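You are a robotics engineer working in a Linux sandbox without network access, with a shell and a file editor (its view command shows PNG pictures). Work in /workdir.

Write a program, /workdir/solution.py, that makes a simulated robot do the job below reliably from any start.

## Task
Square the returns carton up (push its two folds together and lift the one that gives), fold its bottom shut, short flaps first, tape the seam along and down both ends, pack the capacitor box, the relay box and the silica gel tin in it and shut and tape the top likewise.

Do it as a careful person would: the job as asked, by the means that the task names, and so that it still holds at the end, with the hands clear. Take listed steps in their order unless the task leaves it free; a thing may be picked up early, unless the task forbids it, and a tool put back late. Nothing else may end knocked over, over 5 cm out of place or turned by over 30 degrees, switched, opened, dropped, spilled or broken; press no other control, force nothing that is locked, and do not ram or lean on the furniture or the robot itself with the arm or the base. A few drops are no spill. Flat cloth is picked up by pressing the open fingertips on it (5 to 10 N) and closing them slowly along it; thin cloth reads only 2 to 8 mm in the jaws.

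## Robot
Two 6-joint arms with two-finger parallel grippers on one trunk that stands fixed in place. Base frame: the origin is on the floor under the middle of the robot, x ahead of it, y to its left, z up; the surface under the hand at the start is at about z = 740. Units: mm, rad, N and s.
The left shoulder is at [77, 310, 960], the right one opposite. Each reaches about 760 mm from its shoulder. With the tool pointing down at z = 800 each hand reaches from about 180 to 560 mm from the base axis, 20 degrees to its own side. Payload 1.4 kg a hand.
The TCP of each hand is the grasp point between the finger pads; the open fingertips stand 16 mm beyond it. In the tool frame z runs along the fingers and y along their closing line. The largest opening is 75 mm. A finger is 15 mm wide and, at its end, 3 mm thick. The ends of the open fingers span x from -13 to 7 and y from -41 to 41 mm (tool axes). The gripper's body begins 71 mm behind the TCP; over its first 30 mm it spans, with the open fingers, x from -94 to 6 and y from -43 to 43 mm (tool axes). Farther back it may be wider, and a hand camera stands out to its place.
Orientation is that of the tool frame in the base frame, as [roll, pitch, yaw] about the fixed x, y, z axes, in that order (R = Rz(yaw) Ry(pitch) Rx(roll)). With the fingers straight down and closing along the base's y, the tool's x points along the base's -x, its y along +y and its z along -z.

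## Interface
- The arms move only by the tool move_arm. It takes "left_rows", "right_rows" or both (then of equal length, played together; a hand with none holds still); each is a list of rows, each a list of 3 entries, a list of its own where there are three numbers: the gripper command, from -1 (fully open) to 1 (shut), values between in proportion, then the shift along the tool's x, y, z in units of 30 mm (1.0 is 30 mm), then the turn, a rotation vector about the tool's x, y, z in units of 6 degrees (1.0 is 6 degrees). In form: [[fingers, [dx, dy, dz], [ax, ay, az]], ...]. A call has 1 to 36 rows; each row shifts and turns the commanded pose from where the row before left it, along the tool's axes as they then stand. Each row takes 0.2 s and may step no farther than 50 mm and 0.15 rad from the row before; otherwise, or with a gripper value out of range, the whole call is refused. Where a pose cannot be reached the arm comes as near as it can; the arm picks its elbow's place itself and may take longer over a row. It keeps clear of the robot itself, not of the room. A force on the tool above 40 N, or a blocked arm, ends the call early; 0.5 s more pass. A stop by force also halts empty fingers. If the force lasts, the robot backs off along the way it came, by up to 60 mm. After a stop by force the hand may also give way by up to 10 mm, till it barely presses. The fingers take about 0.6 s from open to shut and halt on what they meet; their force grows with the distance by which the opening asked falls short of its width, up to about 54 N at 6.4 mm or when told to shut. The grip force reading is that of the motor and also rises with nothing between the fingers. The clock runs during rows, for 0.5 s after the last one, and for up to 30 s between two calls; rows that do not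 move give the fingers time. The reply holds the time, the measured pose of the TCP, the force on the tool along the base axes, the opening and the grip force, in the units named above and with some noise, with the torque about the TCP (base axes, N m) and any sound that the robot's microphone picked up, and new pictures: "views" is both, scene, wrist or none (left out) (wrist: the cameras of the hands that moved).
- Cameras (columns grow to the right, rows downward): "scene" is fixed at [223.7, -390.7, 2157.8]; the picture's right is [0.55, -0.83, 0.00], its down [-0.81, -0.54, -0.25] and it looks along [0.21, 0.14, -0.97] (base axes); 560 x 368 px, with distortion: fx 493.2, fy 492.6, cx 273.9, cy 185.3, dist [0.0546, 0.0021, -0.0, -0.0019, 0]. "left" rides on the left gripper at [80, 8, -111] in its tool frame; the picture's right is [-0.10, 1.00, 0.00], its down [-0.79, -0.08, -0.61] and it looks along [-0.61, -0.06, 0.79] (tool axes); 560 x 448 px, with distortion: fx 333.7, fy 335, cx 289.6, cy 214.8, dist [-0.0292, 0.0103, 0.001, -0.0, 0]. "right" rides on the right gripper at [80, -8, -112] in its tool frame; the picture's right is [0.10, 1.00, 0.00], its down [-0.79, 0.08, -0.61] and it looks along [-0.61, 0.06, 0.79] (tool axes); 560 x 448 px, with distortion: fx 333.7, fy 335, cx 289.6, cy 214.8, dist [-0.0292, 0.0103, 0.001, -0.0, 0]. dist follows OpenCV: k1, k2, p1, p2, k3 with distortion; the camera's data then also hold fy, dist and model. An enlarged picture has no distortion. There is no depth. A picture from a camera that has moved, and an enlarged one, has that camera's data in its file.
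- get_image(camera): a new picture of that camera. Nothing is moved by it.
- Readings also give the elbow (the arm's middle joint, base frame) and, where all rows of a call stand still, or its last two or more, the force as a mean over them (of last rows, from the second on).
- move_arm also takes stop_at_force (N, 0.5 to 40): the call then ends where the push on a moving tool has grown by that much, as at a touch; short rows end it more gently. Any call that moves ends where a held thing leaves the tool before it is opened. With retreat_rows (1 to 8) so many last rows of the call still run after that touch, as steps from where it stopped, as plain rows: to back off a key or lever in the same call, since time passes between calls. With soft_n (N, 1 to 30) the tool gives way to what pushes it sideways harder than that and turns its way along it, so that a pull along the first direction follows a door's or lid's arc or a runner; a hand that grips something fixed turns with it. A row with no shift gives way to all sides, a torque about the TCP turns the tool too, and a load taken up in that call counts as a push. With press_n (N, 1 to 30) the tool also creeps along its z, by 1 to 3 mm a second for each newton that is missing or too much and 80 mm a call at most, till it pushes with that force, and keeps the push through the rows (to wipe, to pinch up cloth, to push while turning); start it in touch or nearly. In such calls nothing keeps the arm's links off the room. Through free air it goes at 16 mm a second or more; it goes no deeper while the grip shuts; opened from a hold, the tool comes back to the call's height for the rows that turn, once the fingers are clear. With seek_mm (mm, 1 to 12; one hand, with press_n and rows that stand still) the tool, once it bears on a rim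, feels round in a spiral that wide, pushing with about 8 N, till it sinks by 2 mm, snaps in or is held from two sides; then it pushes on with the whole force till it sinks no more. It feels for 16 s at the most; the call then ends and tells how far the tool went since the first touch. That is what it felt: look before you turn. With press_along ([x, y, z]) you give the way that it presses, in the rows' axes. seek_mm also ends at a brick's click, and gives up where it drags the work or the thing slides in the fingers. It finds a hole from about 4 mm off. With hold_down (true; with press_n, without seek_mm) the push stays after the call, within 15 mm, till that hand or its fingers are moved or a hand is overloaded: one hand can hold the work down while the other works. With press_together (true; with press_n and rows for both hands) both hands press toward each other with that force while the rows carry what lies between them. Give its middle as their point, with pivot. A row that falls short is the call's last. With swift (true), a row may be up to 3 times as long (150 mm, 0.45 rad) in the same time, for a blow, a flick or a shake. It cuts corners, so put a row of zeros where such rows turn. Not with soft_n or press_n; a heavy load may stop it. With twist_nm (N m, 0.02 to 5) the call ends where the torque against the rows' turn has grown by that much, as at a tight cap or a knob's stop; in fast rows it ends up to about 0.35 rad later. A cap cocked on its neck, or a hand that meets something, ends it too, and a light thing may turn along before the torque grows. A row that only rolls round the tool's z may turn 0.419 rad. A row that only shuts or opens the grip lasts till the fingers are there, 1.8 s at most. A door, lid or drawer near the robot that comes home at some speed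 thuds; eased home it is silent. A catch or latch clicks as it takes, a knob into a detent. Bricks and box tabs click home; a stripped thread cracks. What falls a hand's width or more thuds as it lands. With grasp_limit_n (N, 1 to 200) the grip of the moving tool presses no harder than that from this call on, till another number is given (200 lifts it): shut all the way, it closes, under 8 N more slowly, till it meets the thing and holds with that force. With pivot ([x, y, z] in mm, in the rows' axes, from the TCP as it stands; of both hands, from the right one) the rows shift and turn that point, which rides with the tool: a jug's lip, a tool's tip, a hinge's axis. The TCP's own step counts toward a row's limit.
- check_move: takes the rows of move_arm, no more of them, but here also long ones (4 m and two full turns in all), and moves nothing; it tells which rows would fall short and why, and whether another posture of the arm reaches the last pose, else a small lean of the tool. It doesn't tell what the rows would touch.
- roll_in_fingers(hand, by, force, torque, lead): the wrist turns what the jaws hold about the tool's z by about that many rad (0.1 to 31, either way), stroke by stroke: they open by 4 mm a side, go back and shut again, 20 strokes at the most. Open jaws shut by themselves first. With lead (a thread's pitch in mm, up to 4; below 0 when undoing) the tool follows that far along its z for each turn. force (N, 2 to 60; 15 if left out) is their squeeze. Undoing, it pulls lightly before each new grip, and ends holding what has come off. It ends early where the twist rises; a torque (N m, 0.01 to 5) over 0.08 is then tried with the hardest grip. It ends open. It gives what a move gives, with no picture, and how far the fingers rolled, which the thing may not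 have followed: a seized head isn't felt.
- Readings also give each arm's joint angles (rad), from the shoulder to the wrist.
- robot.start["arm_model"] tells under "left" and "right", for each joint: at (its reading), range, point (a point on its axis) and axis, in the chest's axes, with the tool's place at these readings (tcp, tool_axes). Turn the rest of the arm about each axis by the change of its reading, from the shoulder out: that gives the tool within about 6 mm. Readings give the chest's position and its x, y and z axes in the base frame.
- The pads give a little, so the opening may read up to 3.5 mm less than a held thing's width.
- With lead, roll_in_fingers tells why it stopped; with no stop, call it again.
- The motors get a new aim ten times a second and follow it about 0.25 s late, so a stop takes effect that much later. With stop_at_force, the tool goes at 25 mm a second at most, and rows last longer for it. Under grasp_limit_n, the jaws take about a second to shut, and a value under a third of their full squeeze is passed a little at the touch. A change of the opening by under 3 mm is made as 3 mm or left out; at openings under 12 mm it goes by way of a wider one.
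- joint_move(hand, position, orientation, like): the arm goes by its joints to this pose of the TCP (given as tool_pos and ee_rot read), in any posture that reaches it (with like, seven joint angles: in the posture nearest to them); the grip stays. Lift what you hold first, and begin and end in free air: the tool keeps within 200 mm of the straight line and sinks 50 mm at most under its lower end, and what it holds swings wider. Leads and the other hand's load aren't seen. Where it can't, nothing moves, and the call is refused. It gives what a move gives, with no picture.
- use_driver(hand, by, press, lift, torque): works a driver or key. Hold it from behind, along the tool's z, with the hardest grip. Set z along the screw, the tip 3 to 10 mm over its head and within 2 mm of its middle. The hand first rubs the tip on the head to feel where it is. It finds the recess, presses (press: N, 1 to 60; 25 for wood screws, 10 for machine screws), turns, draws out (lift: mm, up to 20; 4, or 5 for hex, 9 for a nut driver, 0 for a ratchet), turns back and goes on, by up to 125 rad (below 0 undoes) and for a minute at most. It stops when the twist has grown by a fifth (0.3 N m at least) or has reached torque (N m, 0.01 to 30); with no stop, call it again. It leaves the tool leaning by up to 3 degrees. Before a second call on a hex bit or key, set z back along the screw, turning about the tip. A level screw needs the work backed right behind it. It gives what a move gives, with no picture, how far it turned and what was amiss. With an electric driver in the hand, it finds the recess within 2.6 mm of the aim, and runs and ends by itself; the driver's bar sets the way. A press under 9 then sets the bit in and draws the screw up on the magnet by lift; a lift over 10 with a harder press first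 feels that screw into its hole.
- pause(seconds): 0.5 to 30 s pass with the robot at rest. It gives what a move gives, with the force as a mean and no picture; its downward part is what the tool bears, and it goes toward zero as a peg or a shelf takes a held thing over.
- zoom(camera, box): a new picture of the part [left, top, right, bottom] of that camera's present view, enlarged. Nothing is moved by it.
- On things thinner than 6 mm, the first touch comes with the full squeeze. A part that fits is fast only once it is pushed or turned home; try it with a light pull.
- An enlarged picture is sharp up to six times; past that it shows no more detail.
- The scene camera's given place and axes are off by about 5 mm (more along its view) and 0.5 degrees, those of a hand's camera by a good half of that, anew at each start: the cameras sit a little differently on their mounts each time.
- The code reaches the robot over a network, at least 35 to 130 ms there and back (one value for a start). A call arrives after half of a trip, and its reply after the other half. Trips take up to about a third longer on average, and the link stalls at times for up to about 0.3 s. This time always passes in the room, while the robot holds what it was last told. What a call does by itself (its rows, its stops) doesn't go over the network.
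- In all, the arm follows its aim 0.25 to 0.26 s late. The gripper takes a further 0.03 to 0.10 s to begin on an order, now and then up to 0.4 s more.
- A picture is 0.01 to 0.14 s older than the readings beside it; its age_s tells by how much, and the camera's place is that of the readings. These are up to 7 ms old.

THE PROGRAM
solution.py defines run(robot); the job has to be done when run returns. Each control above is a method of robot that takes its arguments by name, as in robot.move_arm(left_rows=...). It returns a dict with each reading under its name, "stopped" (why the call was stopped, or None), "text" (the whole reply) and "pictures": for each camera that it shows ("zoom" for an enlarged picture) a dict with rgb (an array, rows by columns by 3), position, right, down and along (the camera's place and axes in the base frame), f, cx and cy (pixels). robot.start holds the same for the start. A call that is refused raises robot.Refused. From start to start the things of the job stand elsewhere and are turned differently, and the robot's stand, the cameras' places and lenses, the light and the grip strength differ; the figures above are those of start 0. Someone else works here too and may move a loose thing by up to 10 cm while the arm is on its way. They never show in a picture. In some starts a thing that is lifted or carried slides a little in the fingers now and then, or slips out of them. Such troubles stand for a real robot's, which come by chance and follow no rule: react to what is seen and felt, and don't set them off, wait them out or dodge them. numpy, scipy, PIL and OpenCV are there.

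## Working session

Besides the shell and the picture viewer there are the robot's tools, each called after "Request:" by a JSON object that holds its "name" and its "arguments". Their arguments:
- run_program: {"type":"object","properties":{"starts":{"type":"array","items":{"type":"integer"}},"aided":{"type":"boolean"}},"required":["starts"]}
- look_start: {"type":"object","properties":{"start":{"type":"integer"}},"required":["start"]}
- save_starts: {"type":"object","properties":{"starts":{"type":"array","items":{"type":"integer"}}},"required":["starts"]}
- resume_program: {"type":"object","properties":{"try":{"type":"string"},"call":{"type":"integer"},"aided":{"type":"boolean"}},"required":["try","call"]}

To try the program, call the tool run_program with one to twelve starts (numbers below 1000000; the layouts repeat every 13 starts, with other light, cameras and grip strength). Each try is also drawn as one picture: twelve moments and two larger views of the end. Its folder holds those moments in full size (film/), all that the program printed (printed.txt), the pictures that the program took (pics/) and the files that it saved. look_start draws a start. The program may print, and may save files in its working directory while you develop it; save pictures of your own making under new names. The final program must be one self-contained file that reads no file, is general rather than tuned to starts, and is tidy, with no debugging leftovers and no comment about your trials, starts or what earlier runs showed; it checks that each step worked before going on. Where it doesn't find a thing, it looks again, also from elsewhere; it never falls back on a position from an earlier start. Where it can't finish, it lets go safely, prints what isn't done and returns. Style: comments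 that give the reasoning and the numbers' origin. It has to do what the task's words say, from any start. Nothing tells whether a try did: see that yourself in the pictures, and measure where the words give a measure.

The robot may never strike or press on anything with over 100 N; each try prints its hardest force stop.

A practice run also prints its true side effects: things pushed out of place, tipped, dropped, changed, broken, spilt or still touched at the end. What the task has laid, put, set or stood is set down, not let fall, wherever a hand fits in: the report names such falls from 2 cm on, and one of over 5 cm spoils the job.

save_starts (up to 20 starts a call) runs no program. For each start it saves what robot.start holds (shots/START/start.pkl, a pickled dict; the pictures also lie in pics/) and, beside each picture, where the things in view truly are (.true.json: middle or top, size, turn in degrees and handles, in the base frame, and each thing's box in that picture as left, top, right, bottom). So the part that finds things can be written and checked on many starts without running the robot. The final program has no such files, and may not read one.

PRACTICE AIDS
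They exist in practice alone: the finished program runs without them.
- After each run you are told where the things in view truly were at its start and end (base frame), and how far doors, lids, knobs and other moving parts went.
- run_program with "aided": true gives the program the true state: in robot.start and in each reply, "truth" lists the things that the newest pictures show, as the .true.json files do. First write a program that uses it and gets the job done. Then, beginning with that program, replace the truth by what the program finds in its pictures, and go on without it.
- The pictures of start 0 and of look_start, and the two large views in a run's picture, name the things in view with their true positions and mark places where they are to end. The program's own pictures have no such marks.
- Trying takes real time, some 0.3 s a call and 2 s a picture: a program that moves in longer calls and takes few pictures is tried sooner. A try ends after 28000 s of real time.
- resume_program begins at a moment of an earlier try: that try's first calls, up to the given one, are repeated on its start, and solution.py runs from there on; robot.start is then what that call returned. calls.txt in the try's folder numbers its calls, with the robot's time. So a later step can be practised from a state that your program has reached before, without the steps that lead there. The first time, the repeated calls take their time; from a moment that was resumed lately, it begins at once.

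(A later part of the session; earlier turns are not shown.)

```bash
cd /workdir; for d in runs/125_start*; do echo == $d; grep -E "Trying|GAVE|FAILED|DONE" $d/out.txt|uniq -c; done
```

```text
== runs/125_start157
      1 Trying to tape the bottom: the flaps do not go flat.
      3 Trying to tape the bottom: the tape does not cover the seam and both ends.
      1 DONE
== runs/125_start511
      1 Trying to tape the bottom: an arm was stopped on its way.
      1 DONE
== runs/125_start520
      1 DONE
== runs/125_start524
      1 Trying to square it up: a flap is not in the jaws.
      1 Trying to pack the silica gel tin: a finger came down on the silica gel tin.
      7 Trying to fold the top's short flaps: a short flap is blocked.
      1 GAVE UP fold the top's short flaps
== runs/125_start557
      1 DONE
== runs/125_start558
      1 Trying to pack the silica gel tin: the silica gel tin is not where it was.
      1 DONE
== runs/125_start559
      1 DONE
== runs/125_start563
      1 Trying to stand it up: a pose is out of the left arm's reach.
      1 Trying to stand it up: a flap is not in the jaws.
      1 Trying to tape the bottom: an arm was stopped on its way.
      1 Trying to pack the capacitor box: a finger came down on the capacitor box.
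      1 DONE
```

```bash
cd /workdir; wc -l src/*; cat dev/v.sh; cat dev/flap_exp.py | head -60
```

```text
   204 src/a_geometry.py
   238 src/b_motion.py
   227 src/c_things.py
   438 src/d_pictures.py
   182 src/e_eyes.py
   272 src/f_job.py
   462 src/g_folding.py
   300 src/h_taping.py
     6 src/head.txt
   147 src/i_packing.py
    86 src/j_job.py
  2562 total
#!/bin/bash
# v.sh RUN_startS FROMSTEP TOSTEP [exclude]: compact log
awk -v a=$2 -v b=$3 '/^== /{s=$2} s>=a&&s<=b' /workdir/runs/$1/out.txt | grep -vE "fit v|back_off|slide:|^ck |^resumed${4:+|$4}" | sed -E 's/np.float64//g; s/ +/ /g; s/\[ /[/g; s/\.( |\])/\1/g; s/array//g' | cut -c1-150
import sys; sys.path.insert(0,'/workdir/dev')
from har import *
_rf=Folding.read_flaps
def rf(s,*sides):
    _rf(s,*sides)
    if NEAR in sides or LEFT in sides:
        c=s.carton;boxes = s.boxes() + c.but(flaps=OPEN).boxes()
        s.eyes.make_way(c.outline(), boxes, ["left"])
        w=s.eyes.peer("right", c.at(0, 0, c.top() + 20), Z, boxes, (120, 160, 200))
        print('   peer',pic(w,'peer',[c]),desc(c),[(k,flap_angle(w,c.bent(k,0),k)) for k in range(4)])
Folding.read_flaps=rf
_tu=Folding.true_up;N=[0]
def tu(s):
    if not N[0]:N[0]=1;s.shift_sleeve()
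    _tu(s)
if os.environ.get('M') or 1:Folding.true_up=tu
def run(robot):
    WATCH.update(['twist','flare','shift_sleeve','fold_short_flaps','bend','fold_long_flap','tape','tip_over','put_good','take_good']);go(robot)
```

```bash
cd /workdir; cat src/a_geometry.py src/b_motion.py
```

```text
import contextlib
import copy
import functools
import itertools
import re

import cv2
import numpy as np
from scipy.optimize import least_squares, minimize
from scipy.spatial import ConvexHull
from scipy.spatial.transform import Rotation

# ----------------------------------------------------------------------------- geometry
# Lengths are in mm, forces in N. Joint angles are in rad, all other angles in degrees.
X, Y, Z = np.eye(3)
DEG = np.pi / 180
HANDS = ("left", "right")
SIDE = {"left": 1, "right": -1}
OTHER = {"left": "right", "right": "left"}
TABLE_Z = 740.0


def vec(*a):
    return np.array(a, float)


def unit(v):
    return v / np.linalg.norm(v)


def turn(axis, rad):
    """Rotation matrices about a unit axis, for one angle or an array of them."""
    k = np.array([[0, -axis[2], axis[1]], [axis[2], 0, -axis[0]], [-axis[1], axis[0], 0]])
    a = np.asarray(rad, float)[..., None, None]
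    return np.eye(3) + np.sin(a) * k + (1 - np.cos(a)) * (k @ k)


def rotvec(R):
    return Rotation.from_matrix(R).as_rotvec()


def wrap(degrees, period=360):
    return (degrees + period / 2) % period - period / 2


def stack(poses):
    """Poses (position, orientation) as one array of positions and one of orientations."""
    return [np.array(part) for part in zip(*poses)]


def down(heading=0.0, lean=0.0, side=0.0, roll=0.0):
    """Tool orientation. From straight down, the fingertips lean ahead along the heading and
    then to its left (side); roll turns the hand about its fingers."""
    straight = np.diag([-1.0, 1.0, -1.0])
    return turn(Z, heading * DEG) @ turn(X, side * DEG) @ turn(Y, -lean * DEG) @ straight @ turn(Z, roll * DEG)


# ----------------------------------------------------------------------------- the arms
# Link lengths and joint ranges are those of robot.start["arm_model"], written as a base
# yaw, three pitch joints, a wrist yaw and a wrist roll.
UPPER, FORE, WRIST = 264.0, vec(245, 0, 60), 74.0
FLANGE_TO_TCP = vec(44, 0, 166.3)
TOOL_AHEAD = np.array([[0, 0, 1], [0, 1, 0], [-1, 0, 0]], float)
LOW = vec(-2.58, -1.536, 0.035, -1.536, -1.536, -2.059)
HIGH = vec(2.58, 2.059, 3.054, 1.536, 1.536, 2.059)
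# Joint stiffness in N m/rad, from the lag of the tool behind its command under known pushes.
# Under light ones, friction bears much of the load on the wrist's pitch.
STIFFNESS, HARD_STIFFNESS = vec(280, 350, 350, 30, 11.5, 9), vec(300, 350, 350, 15, 12, 9.5)
FINGERTIP, CAMERA = vec(-3, 0, 16), vec(84, 0, -117)
# How much farther each joint is turned than its motor reads. It is measured at the start of the job.
JOINT_ERRORS = {hand: np.zeros(6) for hand in HANDS}


def shoulder(hand):
    return vec(60, 300 * SIDE[hand], 960)


def bearing_of(hand, point):
    return np.arctan2(*(point - shoulder(hand))[1::-1]) / DEG


def forward(hand, q):
    """Joint angles (..., 6) -> TCP, tool axes, a point on each joint's axis, those axes."""
    R1 = turn(Z, q[..., 0])
    p2 = shoulder(hand) + R1 @ vec(20, 0, 0)
    R2 = R1 @ turn(Y, q[..., 1])
    p3 = p2 + R2 @ (UPPER * Z)
    R3 = R2 @ turn(Y, q[..., 2] - np.pi / 2)
    p4 = p3 + R3 @ FORE
    R4 = R3 @ turn(Y, q[..., 3])
    p5 = p4 + R4 @ (WRIST * X)
    R5 = R4 @ turn(Z, q[..., 4])
    R = R5 @ turn(X, q[..., 5]) @ TOOL_AHEAD
    points = [shoulder(hand), p2, p3, p4, p5, p5]
    return p5 + R @ FLANGE_TO_TCP, R, points, [Z, R1 @ Y, R1 @ Y, R1 @ Y, R4 @ Z, R5 @ X]


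def inverse(hand, p, R):
    """Poses -> joint angles (elbow up) and the margin: rad left to the nearest joint stop,
    or, in units of 200 mm, the spare reach or the wrist's distance from the arm's own base.
    Below 0 the pose is out of reach. The robot also keeps the hand's camera 70 mm off the upper arm,
    and the wrist off its trunk, which it meets when the arm swings inward by over 80 degrees."""
    w = p - R @ FLANGE_TO_TCP - shoulder(hand)
    base = np.arctan2(w[..., 1], w[..., 0])
    M = turn(Z, -base) @ R @ TOOL_AHEAD.T
    pitch = np.arctan2(-M[..., 2, 0], M[..., 0, 0])
    yaw = np.arcsin(np.clip(M[..., 1, 0], -1, 1))
    roll = np.arctan2(-M[..., 1, 2], M[..., 1, 1])
    x = np.hypot(w[..., 0], w[..., 1]) - WRIST * np.cos(pitch) - 20
    z = w[..., 2] + WRIST * np.sin(pitch)
    reach, fore = np.hypot(x, z), np.linalg.norm(FORE)
    bend = np.arccos(np.clip((reach ** 2 - UPPER ** 2 - fore ** 2) / (2 * UPPER * fore), -1, 1))
    lift = np.arctan2(x, z) - np.arctan2(fore * np.sin(bend), UPPER + fore * np.cos(bend))
    elbow = bend + np.arctan2(FORE[2], FORE[0])
    q = np.stack([base, lift, elbow, wrap(pitch - lift - elbow + np.pi / 2, 2 * np.pi), yaw, roll], -1)
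    camera = (turn(Z, -base) @ (p + R @ CAMERA - shoulder(hand))[..., None])[..., 0] - 20 * X
    upper = turn(Y, lift) @ Z
    gap = np.linalg.norm(camera - upper * np.maximum((camera * upper).sum(-1, keepdims=True), 0), axis=-1)
    motors = q - JOINT_ERRORS[hand]
    return q, np.min([np.minimum(motors - LOW, HIGH - motors).min(-1), (UPPER + fore - 8 - reach) / 200, (x - 60) / 200,
                      (gap - 72) / 100, 1.43 + SIDE[hand] * base], 0)


def corrected(hand, pose, by):
    """The pose that the tool gets to when the joints turn on by these angles."""
    q = inverse(hand, *pose)[0]
    (p0, p1), (R0, R1) = forward(hand, np.array([q, q + by]))[:2]
    return p1 + pose[0] - p0, R1


def place(hand, R, point, where, force=None, weights=(), stiffness=STIFFNESS):
    """The command that brings a point of the tool to a place. It lies so far beyond that the
    soft joints push with `force` there and bear the weights ((tool point, N), ...)."""
    p = where - R @ point
    loads = [(p + R @ at, newtons * Z) for at, newtons in weights] + ([] if force is None else [(where, force)])
    if not loads:
        return p, R
    q = inverse(hand, p, R)[0]
    points, axes = forward(hand, q)[2:]
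    torque = sum((np.cross(axes, (at - np.array(points)) / 1000) @ f for at, f in loads))
    return forward(hand, q + torque / stiffness)[:2]


def tip(hand, R, where, force=None):
    return place(hand, R, FINGERTIP, where, force)


# ----------------------------------------------------------------------------- clearances
# The hand as balls (x, y, z, radius in the tool frame), from its given spans and from how
# its fingers and camera look in the pictures. The first four of a finger are its tip.
FINGER_BALLS = vec([-7, 1.5, 12, 4], [2, 1.5, 12, 4], [-14, 3, -6, 6], [0, 3, -6, 6], [-26, 5, -28, 8],
                   [-3, 7, -28, 9], [-50, 9, -50, 10], [-25, 10, -52, 13], [-5, 11, -52, 13], [-80, 10, -62, 12])
BODY_BALLS = vec(*[[x, y, -78, 14] for x in (-80, -44, -8) for y in (-32, 0, 32)],
                 *[[-44, 0, z, 31] for z in (-105, -135, -165)],
                 [-80, 0, -100, 18], [15, 0, -120, 9], [45, 0, -120, 9])
FINGERTIP_BALLS = [0, 1, 2, 3, 10, 11, 12, 13]
# (from joint, to joint, share of the way, radius) along wrist, forearm and upper arm
LINK_BALLS = ([(4, 3, t, 37) for t in (0.5, 1)] + [(3, 2, t, 38) for t in (0.2, 0.4, 0.6, 0.8)]
              + [(3, 2, 1, 48)] + [(2, 1, t, 44) for t in (0.3, 0.6, 0.9)])


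def hand_balls(hand, grip):
    finger = FINGER_BALLS + vec(0, 18.75 * (1 - grip), 0, 0)
    return np.vstack([finger, finger * vec(1, -1, 1, 1), BODY_BALLS, [*CAMERA + 8 * SIDE[hand] * Y, 22]])


def arm_balls(hand, q, tool_balls):
    """Centres (..., n, 3) and radii of the balls that stand for an arm with its hand."""
    p, R, joints, axes = forward(hand, q)
    tool = p[..., None, :] + tool_balls[:, :3] @ np.swapaxes(R, -1, -2)
    links = [joints[a] + (joints[b] - joints[a]) * t for a, b, t, _ in LINK_BALLS]
    motor = [joints[4] + axes[4] * out for out in (35, 62)]  # the wrist's yaw motor stands out by 90 mm
    radii = np.r_[tool_balls[:, 3], [r for *_, r in LINK_BALLS], 33, 33]
    return np.concatenate([tool, np.stack(links + motor, -2)], -2), radii


def box(centre, size, R=np.eye(3)):
    return np.array(centre, float), np.array(size, float) / 2, R


def box_gaps(balls, boxes):
    """For each ball, its distance from the nearest box (below 0: how deep it is inside)."""
    centres, radii = balls
    gaps = np.full(centres.shape[:-1], 1e3)
    for centre, half, R in boxes:
        d = np.abs((centres - centre) @ R) - half
        gaps = np.minimum(gaps, np.linalg.norm(np.maximum(d, 0), axis=-1) + np.minimum(d.max(-1), 0))
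    return gaps - radii


def ball_gap(a, b):
    d = np.linalg.norm(a[0][..., :, None, :] - b[0][..., None, :, :], axis=-1)
    return (d - a[1][:, None] - b[1]).min((-1, -2))


# The table; the robot's crossbar, as far out as check_move refuses the hand's camera; its mast;
# and the next table to the left, on which a heat sealer stands with its arm raised.
FIXED = [box((500, 0, TABLE_Z - 100), (3000, 3000, 200)), box((48, 0, 755), (236, 860, 210)),
         box((-35, 0, 1300), (70, 70, 900)), box((720, 990, TABLE_Z), (1000, 1000, 500))]


def arm_gaps(hand, balls, boxes):
    """Like box_gaps, with all that is fixed. The robot also stops a hand 72 mm from the other shoulder."""
    return np.minimum(box_gaps(balls, boxes + FIXED), np.linalg.norm(balls[0] - shoulder(OTHER[hand]), axis=-1) - balls[1] - 72)


# ----------------------------------------------------------------------------- motion
NOTHING = np.zeros((0, 4))


class Trouble(Exception):
    """A step did not work out."""


class Arms:
    """Moves the two arms, and keeps track of the commanded poses that rows start from."""

    def __init__(self, robot):
        self.robot = robot
        self.reading = robot.start
        self.command = {h: self.pose(h) for h in HANDS}
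        self.grip = {h: float(np.clip(1 - self.width(h) / 37.5, -1, 1)) for h in HANDS}
        self.load = dict.fromkeys(HANDS, NOTHING)  # balls of what a hand carries
        self.unsure = set()  # hands whose commanded pose is known only roughly
        self.sounds = []
        self.random = np.random.default_rng(0)

    def as_read(self, hand):
        return vec(*self.reading[hand + "_tool_pos"]), Rotation.from_euler("xyz", self.reading[hand + "_ee_rot"]).as_matrix()

    def pose(self, hand):
        return corrected(hand, self.as_read(hand), JOINT_ERRORS[hand])

    def correct(self, hand, errors):
        self.command[hand] = corrected(hand, self.command[hand], errors - JOINT_ERRORS[hand])
        JOINT_ERRORS[hand] = errors

    def point(self, hand, point=FINGERTIP):
        p, R = self.pose(hand)
        return p + R @ point

    def force(self, hand):
        return vec(*self.reading[hand + "_wrist_force"])

    def width(self, hand):
        return self.reading[hand + "_grip_width"]

    def joints(self, hand):
        return inverse(hand, *self.command[hand])[0]

    def balls(self, hand, q=None, grip=None):
        tool = np.vstack([hand_balls(hand, self.grip[hand] if grip is None else grip), self.load[hand]])
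        return arm_balls(hand, self.joints(hand) if q is None else q, tool)

    def play(self, paths, settle=1, **options):
        """Runs paths (hand: one pose a row) together. Returns whether they ran to their end."""
        count = max(len(path) for path in paths.values()) + settle
        paths = {h: list(path) + [path[-1]] * (count - len(path)) for h, path in paths.items()}
        for first in range(0, count, 36):
            rows = {}
            for hand, path in paths.items():
                part = path[first:first + 36]
                told = [corrected(hand, pose, -JOINT_ERRORS[hand]) for pose in (self.command[hand], *part)]
                rows[hand + "_rows"] = [[self.grip[hand], (R0.T @ (p - p0) / 30).tolist(), (rotvec(R0.T @ R) / (6 * DEG)).tolist()]
                                        for (p0, R0), (p, R) in zip(told, told[1:])]
                self.command[hand] = part[-1]
            self.reading = self.robot.move_arm(**rows, **options)
            self.sounds += re.findall("rip|snap|thud", str(self.reading.get("heard")))
            if self.reading["stopped"] or "out of reach" in self.reading["text"]:
                # The robot takes its command back to about where the tool has got to.
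                # After a mishap it does so for both hands, even for one that was only pressing on something.
                mishap = re.search("left the tool|passed its limit", self.reading["text"])
                for hand in HANDS if mishap else paths:
                    self.command[hand] = self.pose(hand)
                    self.unsure.add(hand)
                return False
        return True

    def move(self, *stations, step=20.0, swing=0.1, settle=1, **options):
        """Straight lines through stations ({hand: pose}); the hands reach each one together.
        step (mm) and swing (rad) are the most that a row of 0.2 s covers."""
        paths = {h: [self.command[h]] for h in stations[0]}
        for station in stations:
            legs = {h: (p - paths[h][-1][0], rotvec(paths[h][-1][1].T @ R)) for h, (p, R) in station.items()}
            n = int(max(max(np.linalg.norm(d) / step, np.linalg.norm(w) / swing) for d, w in legs.values())) + 1
            for hand, (d, w) in legs.items():
                p, R = paths[hand][-1]
                paths[hand] += [(p + d * i / n, R @ Rotation.from_rotvec(w * i / n).as_matrix())
                                for i in range(1, n + 1)]
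        return self.play({h: path[1:] for h, path in paths.items()}, settle, **options)

    def wait(self, seconds):
        self.reading = self.robot.pause(seconds=seconds)

    def shifted(self, hand, by):
        p, R = self.command[hand]
        return p + by, R

    def fingers(self, grips, rows=3, **options):
        self.grip.update(grips)
        self.play({h: [self.command[h]] for h in grips}, rows - 1, **options)

    def make_up(self, hand):
        """Makes up for the millimetres by which the soft arm has come to rest beside its aim."""
        short = (self.command[hand][0] - self.pose(hand)[0]) * vec(1, 1, 0)
        if np.linalg.norm(short) > 3:
            self.move({hand: self.shifted(hand, short)}, step=5)

    def land(self, hand, level, drop=50, force=6):
        """Lowers a hand until it meets something at about this level, and gives its fingertips' height."""
        p, R = self.command[hand]
        for share in (1, 1.7, 2.4):
            self.move({hand: (p - drop * Z, R)}, step=2.5, stop_at_force=share * force)
            self.command[hand] = vec(p[0], p[1], self.command[hand][0][2]), R  # a touch leaves it on its line
            if self.point(hand)[2] < level + 9:  # higher up, the joints' friction may have passed for a touch
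                break
        return self.point(hand)[2]

    def room(self, hand, p, R, boxes, grip=None, other=None, pinched=()):
        """How comfortable poses are, in mm: the least of the clearance (the fingertips, which
        are to touch things, aside) and the reach margin, with 0.01 rad counted as 1 mm.
        In a pinch, the fingers are clear of all but the boxes that are pinched."""
        q, spare = inverse(hand, p, R)
        room, within = 100 * spare, spare > 0
        if within.any():
            balls = self.balls(hand, q[within], grip)
            gaps = np.minimum(np.delete(arm_gaps(hand, balls, boxes), [] if pinched else FINGERTIP_BALLS, -1).min(-1),
                              box_gaps(balls, pinched)[:, 2 * len(FINGER_BALLS):].min(-1))
            room[within] = np.minimum(room[within], gaps if other is None else np.minimum(gaps, ball_gap(balls, other) - 10))
        return room

    def least_room(self, hand, poses, boxes, grip=None, other=None):
        return self.room(hand, *stack(poses), boxes, grip, other).min()

    def easiest(self, hand, options, poses, boxes, grip=None, enough=10.0):
        """The first of the options whose poses leave enough room, or else the one that leaves most."""
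        return max(options, key=lambda option: min(enough, self.least_room(hand, poses(option), boxes, grip)))

    def route(self, hand, goal, other, boxes, margin):
        """Joint angles of a way to `goal` that keeps clear of the boxes and the other arm's balls,
        and its clearances. It is direct if it can be, else found by a two-tree random search and
        shortened. Like a rubber band, it is then pushed off whatever it passes closely."""
        start = self.joints(hand)

        def gaps(q):
            balls, spare = self.balls(hand, q), inverse(hand, *forward(hand, q)[:2])[1]
            return np.concatenate([arm_gaps(hand, balls, boxes), np.stack([ball_gap(balls, other) - 10, 1000 * spare], -1)], -1)

        def clearance(q):
            return gaps(q).min(-1)

        def spread(way, apart):
            marks = np.r_[0, np.cumsum(np.abs(np.diff(way, axis=0)).max(1))]
            return np.array([np.interp(np.linspace(0, marks[-1], 3 + int(marks[-1] / apart)), marks, q) for q in np.transpose(way)]).T

        ends = [(forward(hand, q)[0], clearance(q) - 2) for q in (start, goal)]

        def free(*way):
            q = spread(way, 0.035)
            p = forward(hand, q)[0]
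            # Near its ends the way may be as tight as those ends are.
            need = np.min([c + 0.2 * np.linalg.norm(p - e, axis=1) for e, c in ends], 0)
            return bool((clearance(q) >= np.minimum(need, margin)).all())

        trees = [[(start, None)], [(goal, None)]]
        way = [start, goal] if free(start, goal) else None
        for trial in range(1500):
            if way:
                break
            tree, far = trees[trial % 2], trees[1 - trial % 2]
            middle = start + (goal - start) * self.random.random()
            aim = np.clip(middle + self.random.normal(size=6) * vec(0.3, 0.4, 0.5, 0.6, 0.5, 0.5) * (1 + trial / 500),
                          LOW + 0.1, HIGH - vec(0.1, 0.1, 0.5, 0.1, 0.2, 0.1))
            aim[2], aim[4] = max(aim[2], 0.45), max(aim[4], -1.33)
            near = min(tree, key=lambda node: np.abs(node[0] - aim).sum())
            aim = near[0] + (aim - near[0]) * min(1.0, self.random.uniform(0.1, 0.7) / np.abs(aim - near[0]).max())
            if not free(near[0], aim):
                continue
            tree.append((aim, near))
            meet = min(far, key=lambda node: np.abs(node[0] - aim).sum())
            if free(aim, meet[0]):
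                halves = []
                for node in (tree[-1], meet):
                    halves.append([])
                    while node:
                        halves[-1].append(node[0])
                        node = node[1]
                way = (halves[0][::-1] + halves[1])[::-1 if trial % 2 else 1]
        if not way:
            raise Trouble("no clear way for the %s arm" % hand)
        for _ in range(30 if len(way) > 2 else 0):
            i, j = sorted(self.random.choice(len(way) - 1, 2, replace=False))
            a = way[i] + (way[i + 1] - way[i]) * self.random.random()
            b = way[j] + (way[j + 1] - way[j]) * self.random.random()
            if free(a, b):
                way = way[:i + 1] + [a, b] + way[j + 1:]
        band = spread(way, 0.07)
        for _ in range(20 if clearance(band).min() < 40 else 0):
            crowding = np.exp(-gaps(band[1:-1, None] + 0.01 * np.eye(7, 6)).clip(min=0) / 9).sum(-1)
            slope = crowding[:, :6] - crowding[:, 6:]
            band[1:-1] += 0.3 * np.diff(band, 2, axis=0) - 0.02 * slope / (np.linalg.norm(slope, axis=1, keepdims=True) + 0.04)
            way = band.copy() if free(*band) else way
        way = spread(way, 0.004)
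        return way, clearance(way)

    def reset(self, hand):
        """Rows are steps, so an error in the commanded pose would last. A move by joints sets it anew."""
        p, R = corrected(hand, self.command[hand], -JOINT_ERRORS[hand])
        self.unsure.remove(hand)
        with contextlib.suppress(self.robot.Refused):
            self.reading = self.robot.joint_move(hand=hand, position=p.tolist(), like=list(self.reading[hand + "_joint angles"]),
                                                 orientation=Rotation.from_matrix(R).as_euler("xyz").tolist())

    def travel(self, goals, boxes, grips=None, margin=22.0, step=42.0):
        """Takes hands through free air to their goal poses, one after the other, or together
        where their ways allow it. The grips change before the hands set off."""
        ways, ends = {}, {}
        for hand, goal in goals.items():
            ends[hand], spare = inverse(hand, *goal)
            if spare < 0:
                raise Trouble("a pose is out of the %s arm's reach" % hand)
        for hand in self.unsure & set(goals):
            self.reset(hand)
        wait = 2 * any(self.grip[hand] != grip for hand, grip in (grips or {}).items())
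        self.grip.update(grips or {})
        # A hand whose goal is still taken up by the other arm goes second.
        for hand in sorted(goals, key=lambda h: -ball_gap(self.balls(h, ends[h]), self.balls(OTHER[h]))):
            other = OTHER[hand]
            fine, clear = self.route(hand, ends[hand], self.balls(other, ends[other] if ways else None), boxes, margin)
            ps, Rs = forward(hand, fine)[:2]
            length = np.maximum(np.linalg.norm(np.diff(ps, axis=0), axis=1) / step,
                                np.linalg.norm(rotvec(np.swapaxes(Rs[:-1], 1, 2) @ Rs[1:]), axis=1) / 0.125)
            # The arm follows late and so cuts corners, the less the slower it goes.
            length = np.r_[0, np.cumsum(length / np.clip(clear[1:] / 50, 0.4, 1))]
            marks = np.linspace(0, length[-1], 2 + int(length[-1]))[1:]
            ways[hand] = np.vstack([fine[[0] * wait], fine[np.searchsorted(length, marks[:-1])], ends[hand]])
        count = max(len(q) for q in ways.values())
        both = [self.balls(h, q[np.minimum(np.arange(count), len(q) - 1)]) for h, q in ways.items()]
        together = len(both) == 2 and ball_gap(*both).min() > 40
        for group in [list(ways)] if together else [[h] for h in ways]:
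            if not self.play({h: list(zip(*forward(h, ways[h])[:2])) for h in group}):
                raise Trouble("an arm was stopped on its way")
```

```bash
cd /workdir; cat src/f_job.py
```

```text
# ----------------------------------------------------------------------------- the job
# Places (x, y, yaw) where both hands reach all round the carton, for folding and packing and for
# taping. The best comes first; the others lie ever farther to the right, away from the goods.
FOLD_SPOTS = np.linspace((450, -190, 5), (420, -265, -1), 16)
TAPE_SPOTS = np.linspace((450, -180, 39), (385, -245, 39), 14)
# The wrist can only hold the gun upright if it has taken it with the camera toward the head,
# and for that the gun has to lie like this.
GUN_READY, TAPING = Gun(430, -530, 50), Grasp(15, 1)
# Where a gun that has fallen plate up is turned over: its head points away from the shoulder.
GUN_UPSIDE_DOWN = Gun(480, -540, -20, -1)


class Bench:
    """What is known about the things on the table, and the ways to look at and shift the carton."""

    def __init__(self, robot):
        self.arms = Arms(robot)
        self.eyes = Eyes(self.arms)
        self.carton = self.table = self.gun = self.gun_home = None
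        self.goods = {}  # those still on the table, by name; None for one that has not been found
        self.held = {}  # hand: the thing as it lay when it was picked up, and the hand's hold on it
        self.trial = 0  # how often the present step has failed
        self.missed = 0 * Z  # where a hand last looked for a thing in vain

    @staticmethod
    def expect(condition, trouble):
        if not condition:
            raise Trouble(trouble)

    def confirm(self, seen, where, name):
        """A hand that does not see what it is about to take has it looked for anew.
        If it is then found in the same place, it was only glare that hid it."""
        again, self.missed = np.linalg.norm(where - self.missed) < 15, where * (not seen)
        self.expect(seen or again, "the %s is not where it was" % name)

    def others(self):
        """All that stands on the table besides the carton, as boxes."""
        things = [thing for thing in (self.gun, *self.goods.values()) if thing]
        held = [thing for thing, _ in self.held.values()]
        return self.table.tall + [b for thing in things if thing not in held for b in thing.boxes()]

    def boxes(self):
        return self.others() + self.carton.boxes()

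    def gap(self, points):
        """How far places on the table are from all else that is on it."""
        level = points * vec(1, 1, 0) + (TABLE_Z + 20) * Z
        return np.minimum(self.table.gap(points), box_gaps((level, 0), self.others()))

    def survey(self):
        """The joints' errors put a fingertip off by up to 3 cm, and the scene camera's a thing by up to 2 cm.
        The flat carton, seen by all three cameras, tells both. Then the other things are looked for."""
        arms, eyes = self.arms, self.eyes
        unknown = [box((500, 0, TABLE_Z), (700, 1600, 160)), box((850, -100, 880), (400, 800, 280))]
        in_use = grid(np.arange(260, 720, 50), np.arange(-720, 350, 50))
        eyes.make_way(in_use, unknown)
        eyes.cast = eyes.cast + colour_cast(eyes.view())
        flat = eyes.flat()
        shots = {hand: eyes.shots(hand, flat, unknown) for hand in HANDS}
        eyes.make_way(in_use, unknown)
        self.expect(eyes.flat().off(flat) < 8, "the carton has been moved")
        errors, self.carton, misfit = fit_joints(shots, flat)
        self.expect(misfit < 2.5, "the hands' pictures of the carton do not agree")
        eyes.shift = eyes.shift + self.carton.middle - flat.middle
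        for hand in HANDS:
            arms.correct(hand, errors[hand])
        view = eyes.view()
        self.table = Table(view, self.carton)
        for name in ("relay box", "capacitor box", "silica gel tin"):
            self.goods[name] = self.spot_good(view, name)
        self.find_gun()

    def spot_good(self, view, name):
        floor = box((self.table.near - 200, 0, TABLE_Z + 45), (400, 1600, 2))  # glare on it can pass for a white box
        return self.eyes.good(view, name, self.boxes() + [floor])

    def find_gun(self):
        """The scene camera may not take in the gun's corner of the table, so the right hand looks: first
        where the gun was, then farther out, where it may have fallen. Any glimpse of it is followed up."""
        places = (500, -560), (680, -560), (720, -400), (450, -690), (370, -520), (780, -680), (650, -200)
        spots = ([self.gun.centre] if self.gun else []) + [vec(x, y, TABLE_Z) for x, y in places]
        # Lying, the gun is 58 mm high. After a fall it may stand on its edge.
        boxes = self.boxes() + [box((600, -600, TABLE_Z), (700, 500, 130)), box((770, -580, TABLE_Z), (360, 500, 280))]

        def glimpses():
            for spot in spots:
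                yield spot
                if spot is spots[1]:
                    gun, misfit = match_gun(self.eyes.view())
                    yield from [gun.centre] * int(misfit < 1)

        for spot in glimpses():
            for _ in range(3):
                spot = np.clip(spot, (280, -760, 0), (820, -150, 800))
                view = self.eyes.peer("right", spot, Z, boxes, (250, 350, 450))
                gun, misfit = match_gun(view)
                hub, handle = (view.sees(part).mean() > 0.45 for part in gun.outline())
                if misfit < 0.4 and hub and handle and np.linalg.norm(gun.centre - spot) < 130:
                    self.gun = gun
                    return
                if misfit > 1:
                    break
                spot = gun.centre if hub else gun.at(Gun.HANDLE)
        raise Trouble("the tape gun is not to be found")

    def look(self, *other_states, **steps):
        """Finds the carton again, with the hands out of the way."""
        self.eyes.make_way(self.carton.outline(), self.boxes())
        carton, misfit, view = self.eyes.carton([self.carton, *other_states], self.others(), **steps)
        if misfit > 0.3:
            raise Trouble("the carton is not in the shape that it should have")
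        self.carton = carton
        self.table.update(view, carton)
        return view

    def still_there(self, within=12):
        """Whether the carton is where it was, as far as the arms let it be seen."""
        view = self.eyes.about(self.carton, 45, self.others())
        seen, misfit = fit_outline(view, board_mask(view), self.carton, dict(x=6, y=6))
        return np.linalg.norm(seen.middle - self.carton.middle) < within and misfit < 0.5

    def placed(self, carton, spots):
        """This carton at each of the spots, and well on the table."""
        return [carton.but(x=max(x, self.table.near + 110), y=y, yaw=yaw) for x, y, yaw in spots]

    def free_spot(self, carton, spots=FOLD_SPOTS, enough=20):
        return max(self.placed(carton, spots), key=lambda carton: min(self.gap(carton.rim()).min(), enough))

    @staticmethod
    def touches(carton):
        """Where fingertips may press the carton to shift it, in its own frame: (place, push,
        orientations of the hand), and the pairs of these that go together."""
        leans = list(itertools.product((0, -22, 22), (0, -25, 25)))
        if carton.skew < 35:  # anywhere on top of the flat carton, but well apart
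            R = np.array([turn(X, a * DEG) @ turn(Y, b * DEG) @ down(heading) for a, b in leans for heading in range(0, 360, 45)])
            touches = [(vec(u, v, 10), -Z, R) for u in range(-160, 161, 80) for v in (-100, 0, 100)]
            return touches, [(i, j) for i, j in itertools.permutations(range(len(touches)), 2)
                             if np.linalg.norm(touches[i][0] - touches[j][0]) > 150]
        touches, half = [], vec(124, 89 if carton.pitch else 52, 0)
        for axis, along, sign in itertools.product((X, Y) if carton.pitch else (X,), (0, -0.4, 0.4, -0.75, 0.75), (-1, 1)):
            inward = sign * axis
            # The fingers slant in toward the wall, so that only a tip touches it.
            slant, lean, heading = vec(*itertools.product((24, 38, 52), (0, -22, 22, -45, 45), range(0, 360, 30))).T
            R = turn(np.cross(inward, Z), slant * DEG) @ turn(inward, lean * DEG) @ down(heading)
            touches.append((half * (along * (X + Y - axis) - inward) + (carton.middle[2] - TABLE_Z + 15) * Z, inward, R))
        return touches, [(i, i ^ 1) for i in range(len(touches))]

    def shove_grips(self, way, tried):
        """The two touches that take the carton as far along a way as the arms can go, as
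        {hand: (place, push, orientation)}, and that part of the way. Places that were tried in
        vain count for less."""
        arms, (touches, pairs) = self.arms, self.touches(way[0])
        stages = [(c, out, self.others() + c.boxes()) for c, out in ((way[0], 22), *((c, 0) for c in way))]

        def reach(hand, where, push, R):
            room, score = np.full(len(R), 16.0), np.zeros(len(R))
            for done, (c, out, boxes) in enumerate(stages):
                on = room > 4
                tool = c.frame @ R[on]
                p = c.at(*(where - out * push)) + 8 * Z - tool @ FINGERTIP
                room[on] = np.minimum(room[on], arms.room(hand, p, tool, boxes, 1))
                score = np.where(room > 4, done + room / 20, score)
            # The flat side of a finger holds better on the board than its narrow edge does.
            pick = np.argmax(score - 0.5 * np.abs(R[:, :, 0] @ push) * (score > 0))
            return score[pick], (where, push, R[pick])

        plans, best = [], {hand: [reach(hand, *touch) for touch in touches] for hand in HANDS}
        for i, j in pairs:
            (a, left), (b, right) = best["left"][i], best["right"][j]
            vain = sum(np.allclose(left[0], where) for where in tried)
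            off_middle = np.linalg.norm((left[0] + right[0])[:2]) / 2
            plans.append((min(a, b) * 0.4 ** vain - off_middle / 400, dict(left=left, right=right), way[:int(min(a, b))]))
        for _, grips, part in sorted(plans, key=lambda plan: -plan[0]):
            if len(part) > 1 and ball_gap(*(
                    arms.balls(h, inverse(h, *stack(tip(h, c.frame @ R, c.at(*where)) for c in part))[0], 1)
                    for h, (where, _, R) in grips.items())).min() > 25:
                return grips, part
        return None, []

    def plan_shove(self, goal, tried):
        """Goes straight for the goal; where that gets nowhere, only slides, only turns, or draws away from what hems it in."""
        now = self.carton
        slide, spin = (goal.x - now.x, goal.y - now.y, 0), wrap(goal.yaw - now.yaw)
        asides = sorted(35 * CIRCLE[::4], key=lambda by: -self.gap(now.moved(yaw=spin / 3).rim() + by).min())[:2]
        for (x, y, _), yaw in ((slide, spin), (slide, 0), (0 * Z, spin), *itertools.product(asides, (spin, 0))):
            length = np.hypot(x, y) + 4 * abs(yaw)
            way = [now.moved(x=t * x, y=t * y, yaw=t * yaw) for t in np.linspace(0, 1, 2 + int(length / 35))]
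            tightest = min(self.gap(now.rim()).min(), 0) - 8
            grips, way = self.shove_grips([*itertools.takewhile(lambda c: self.gap(c.rim()).min() > tightest, way)], tried)
            if way and length > 8:
                return grips, way
        raise Trouble("the hands cannot get at the carton to shift it")

    def both_bear(self, pushes, least):
        """Whether both hands push in these directions, with so much between them. The joints'
        friction shifts a few newtons from one reading to the other."""
        forces = [-self.arms.force(hand) @ push for hand, push in pushes.items()]
        return min(forces) > 1.5 and sum(forces) > least

    def slide(self, grips, way):
        """Takes the carton along a way with two fingertips, which press it with 7.5 N.
        They hold on the board better than the board does on the mat."""
        arms, start = self.arms, way[0]
        flat, extra = start.skew < 35, {hand: 0 * Z for hand in HANDS}

        def poses(c, out=0.0, force=0.0):
            return {h: tip(h, c.frame @ R, c.at(*(where - out * push)) + extra[h], force * c.frame @ push)
                    for h, (where, push, R) in grips.items()}

        arms.travel(poses(start, 22), self.boxes(), dict(left=1, right=1))
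        if not self.still_there():
            return
        for hand in HANDS if flat else ():
            level = start.at(*grips[hand][0])[2]
            extra[hand] = (arms.land(hand, level) - level) * Z
        arms.move(poses(start, 0 if flat else 4), poses(start, force=7.5), step=6, settle=3)
        if self.both_bear({h: start.frame @ push for h, (_, push, _) in grips.items()}, 7):
            offsets = {h: arms.point(h) - start.at(*where) for h, (where, _, _) in grips.items()}
            for self.carton in (*way, way[-1]):
                across = self.carton.frame @ unit(grips["left"][0] - grips["right"][0])
                if not arms.move(poses(self.carton, force=7.5), step=10, swing=0.05):
                    break
                # The soft arms trail by a centimetre or two; that is made up for, but not against each other.
                short = {h: self.carton.at(*grips[h][0]) + offsets[h] - arms.point(h) for h in HANDS}
                for hand in HANDS:
                    change = short[hand] + across * (across @ (short[OTHER[hand]] - short[hand])) / 2
                    if flat:  # downward, a millimetre of the command makes about a newton
                        change[2] = arms.force(hand)[2] - 7.5
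                    extra[hand] = np.clip(extra[hand] + 0.6 * change, -30, 30)
            arms.move(poses(self.carton, force=7.5), step=5)
        # The fingertips leave from where they are, so as not to take the carton along.
        for hand, (where, push, _) in grips.items():
            extra[hand] = arms.point(hand) - self.carton.at(*where)
        arms.move(poses(self.carton, 8), poses(self.carton, 28), step=8)

    def drag(self, hand, middle, radius, way, newtons):
        """A thing that the jaws cannot get at is drawn along a way by the fingertips, which press
        on its top within a radius of its middle."""
        arms, bearing = self.arms, bearing_of(hand, middle)

        def poses(option, up=0.0):
            share, lean, roll = option
            return [tip(hand, down(bearing, lean, 0, roll), middle + share * radius * unit(way) + done * way + (height + up) * Z, -force * Z)
                    for done, height, force in ((0, 35, 0), (0, 0, 0), (0, 0, newtons), (1, 0, newtons), (1, 0, -5), (1, 40, -5))]

        options = itertools.product((0.5, 1), range(20, 81, 10), (90, -90, 45, -45, 0))
        option = arms.easiest(hand, options, lambda option: poses(option)[:2], self.boxes(), 1, 3)
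        arms.travel({hand: poses(option)[0]}, self.boxes(), {hand: 1})
        up = arms.land(hand, middle[2], 60) - middle[2]
        arms.move(*[{hand: pose} for pose in (poses(option, up)[2:] if up > -18 else poses(option)[:1])], step=10)

    def shove(self, goal, will_do):
        """Slides the carton toward a goal, in as many goes as it takes until its place will do."""
        tried = []
        while not will_do(self.carton):
            if len(tried) > 5:
                raise Trouble("the carton could not be brought to where the hands can work on it")
            before = self.carton
            grips, way = self.plan_shove(goal, tried)
            self.slide(grips, way)
            self.look()
            if self.carton.off(way[-1]) > 0.6 * before.off(way[-1]):
                tried.append(grips["left"][0])

    def stands_at(self, carton, spots):
        """Whether the carton is at one of the spots, more exactly so after a failure."""
        return min(map(carton.off, self.placed(carton, spots))) < (20 if self.trial else 28)

    def bring(self, spots):
        self.shove(self.free_spot(self.carton, spots), lambda carton: self.stands_at(carton, spots))
```

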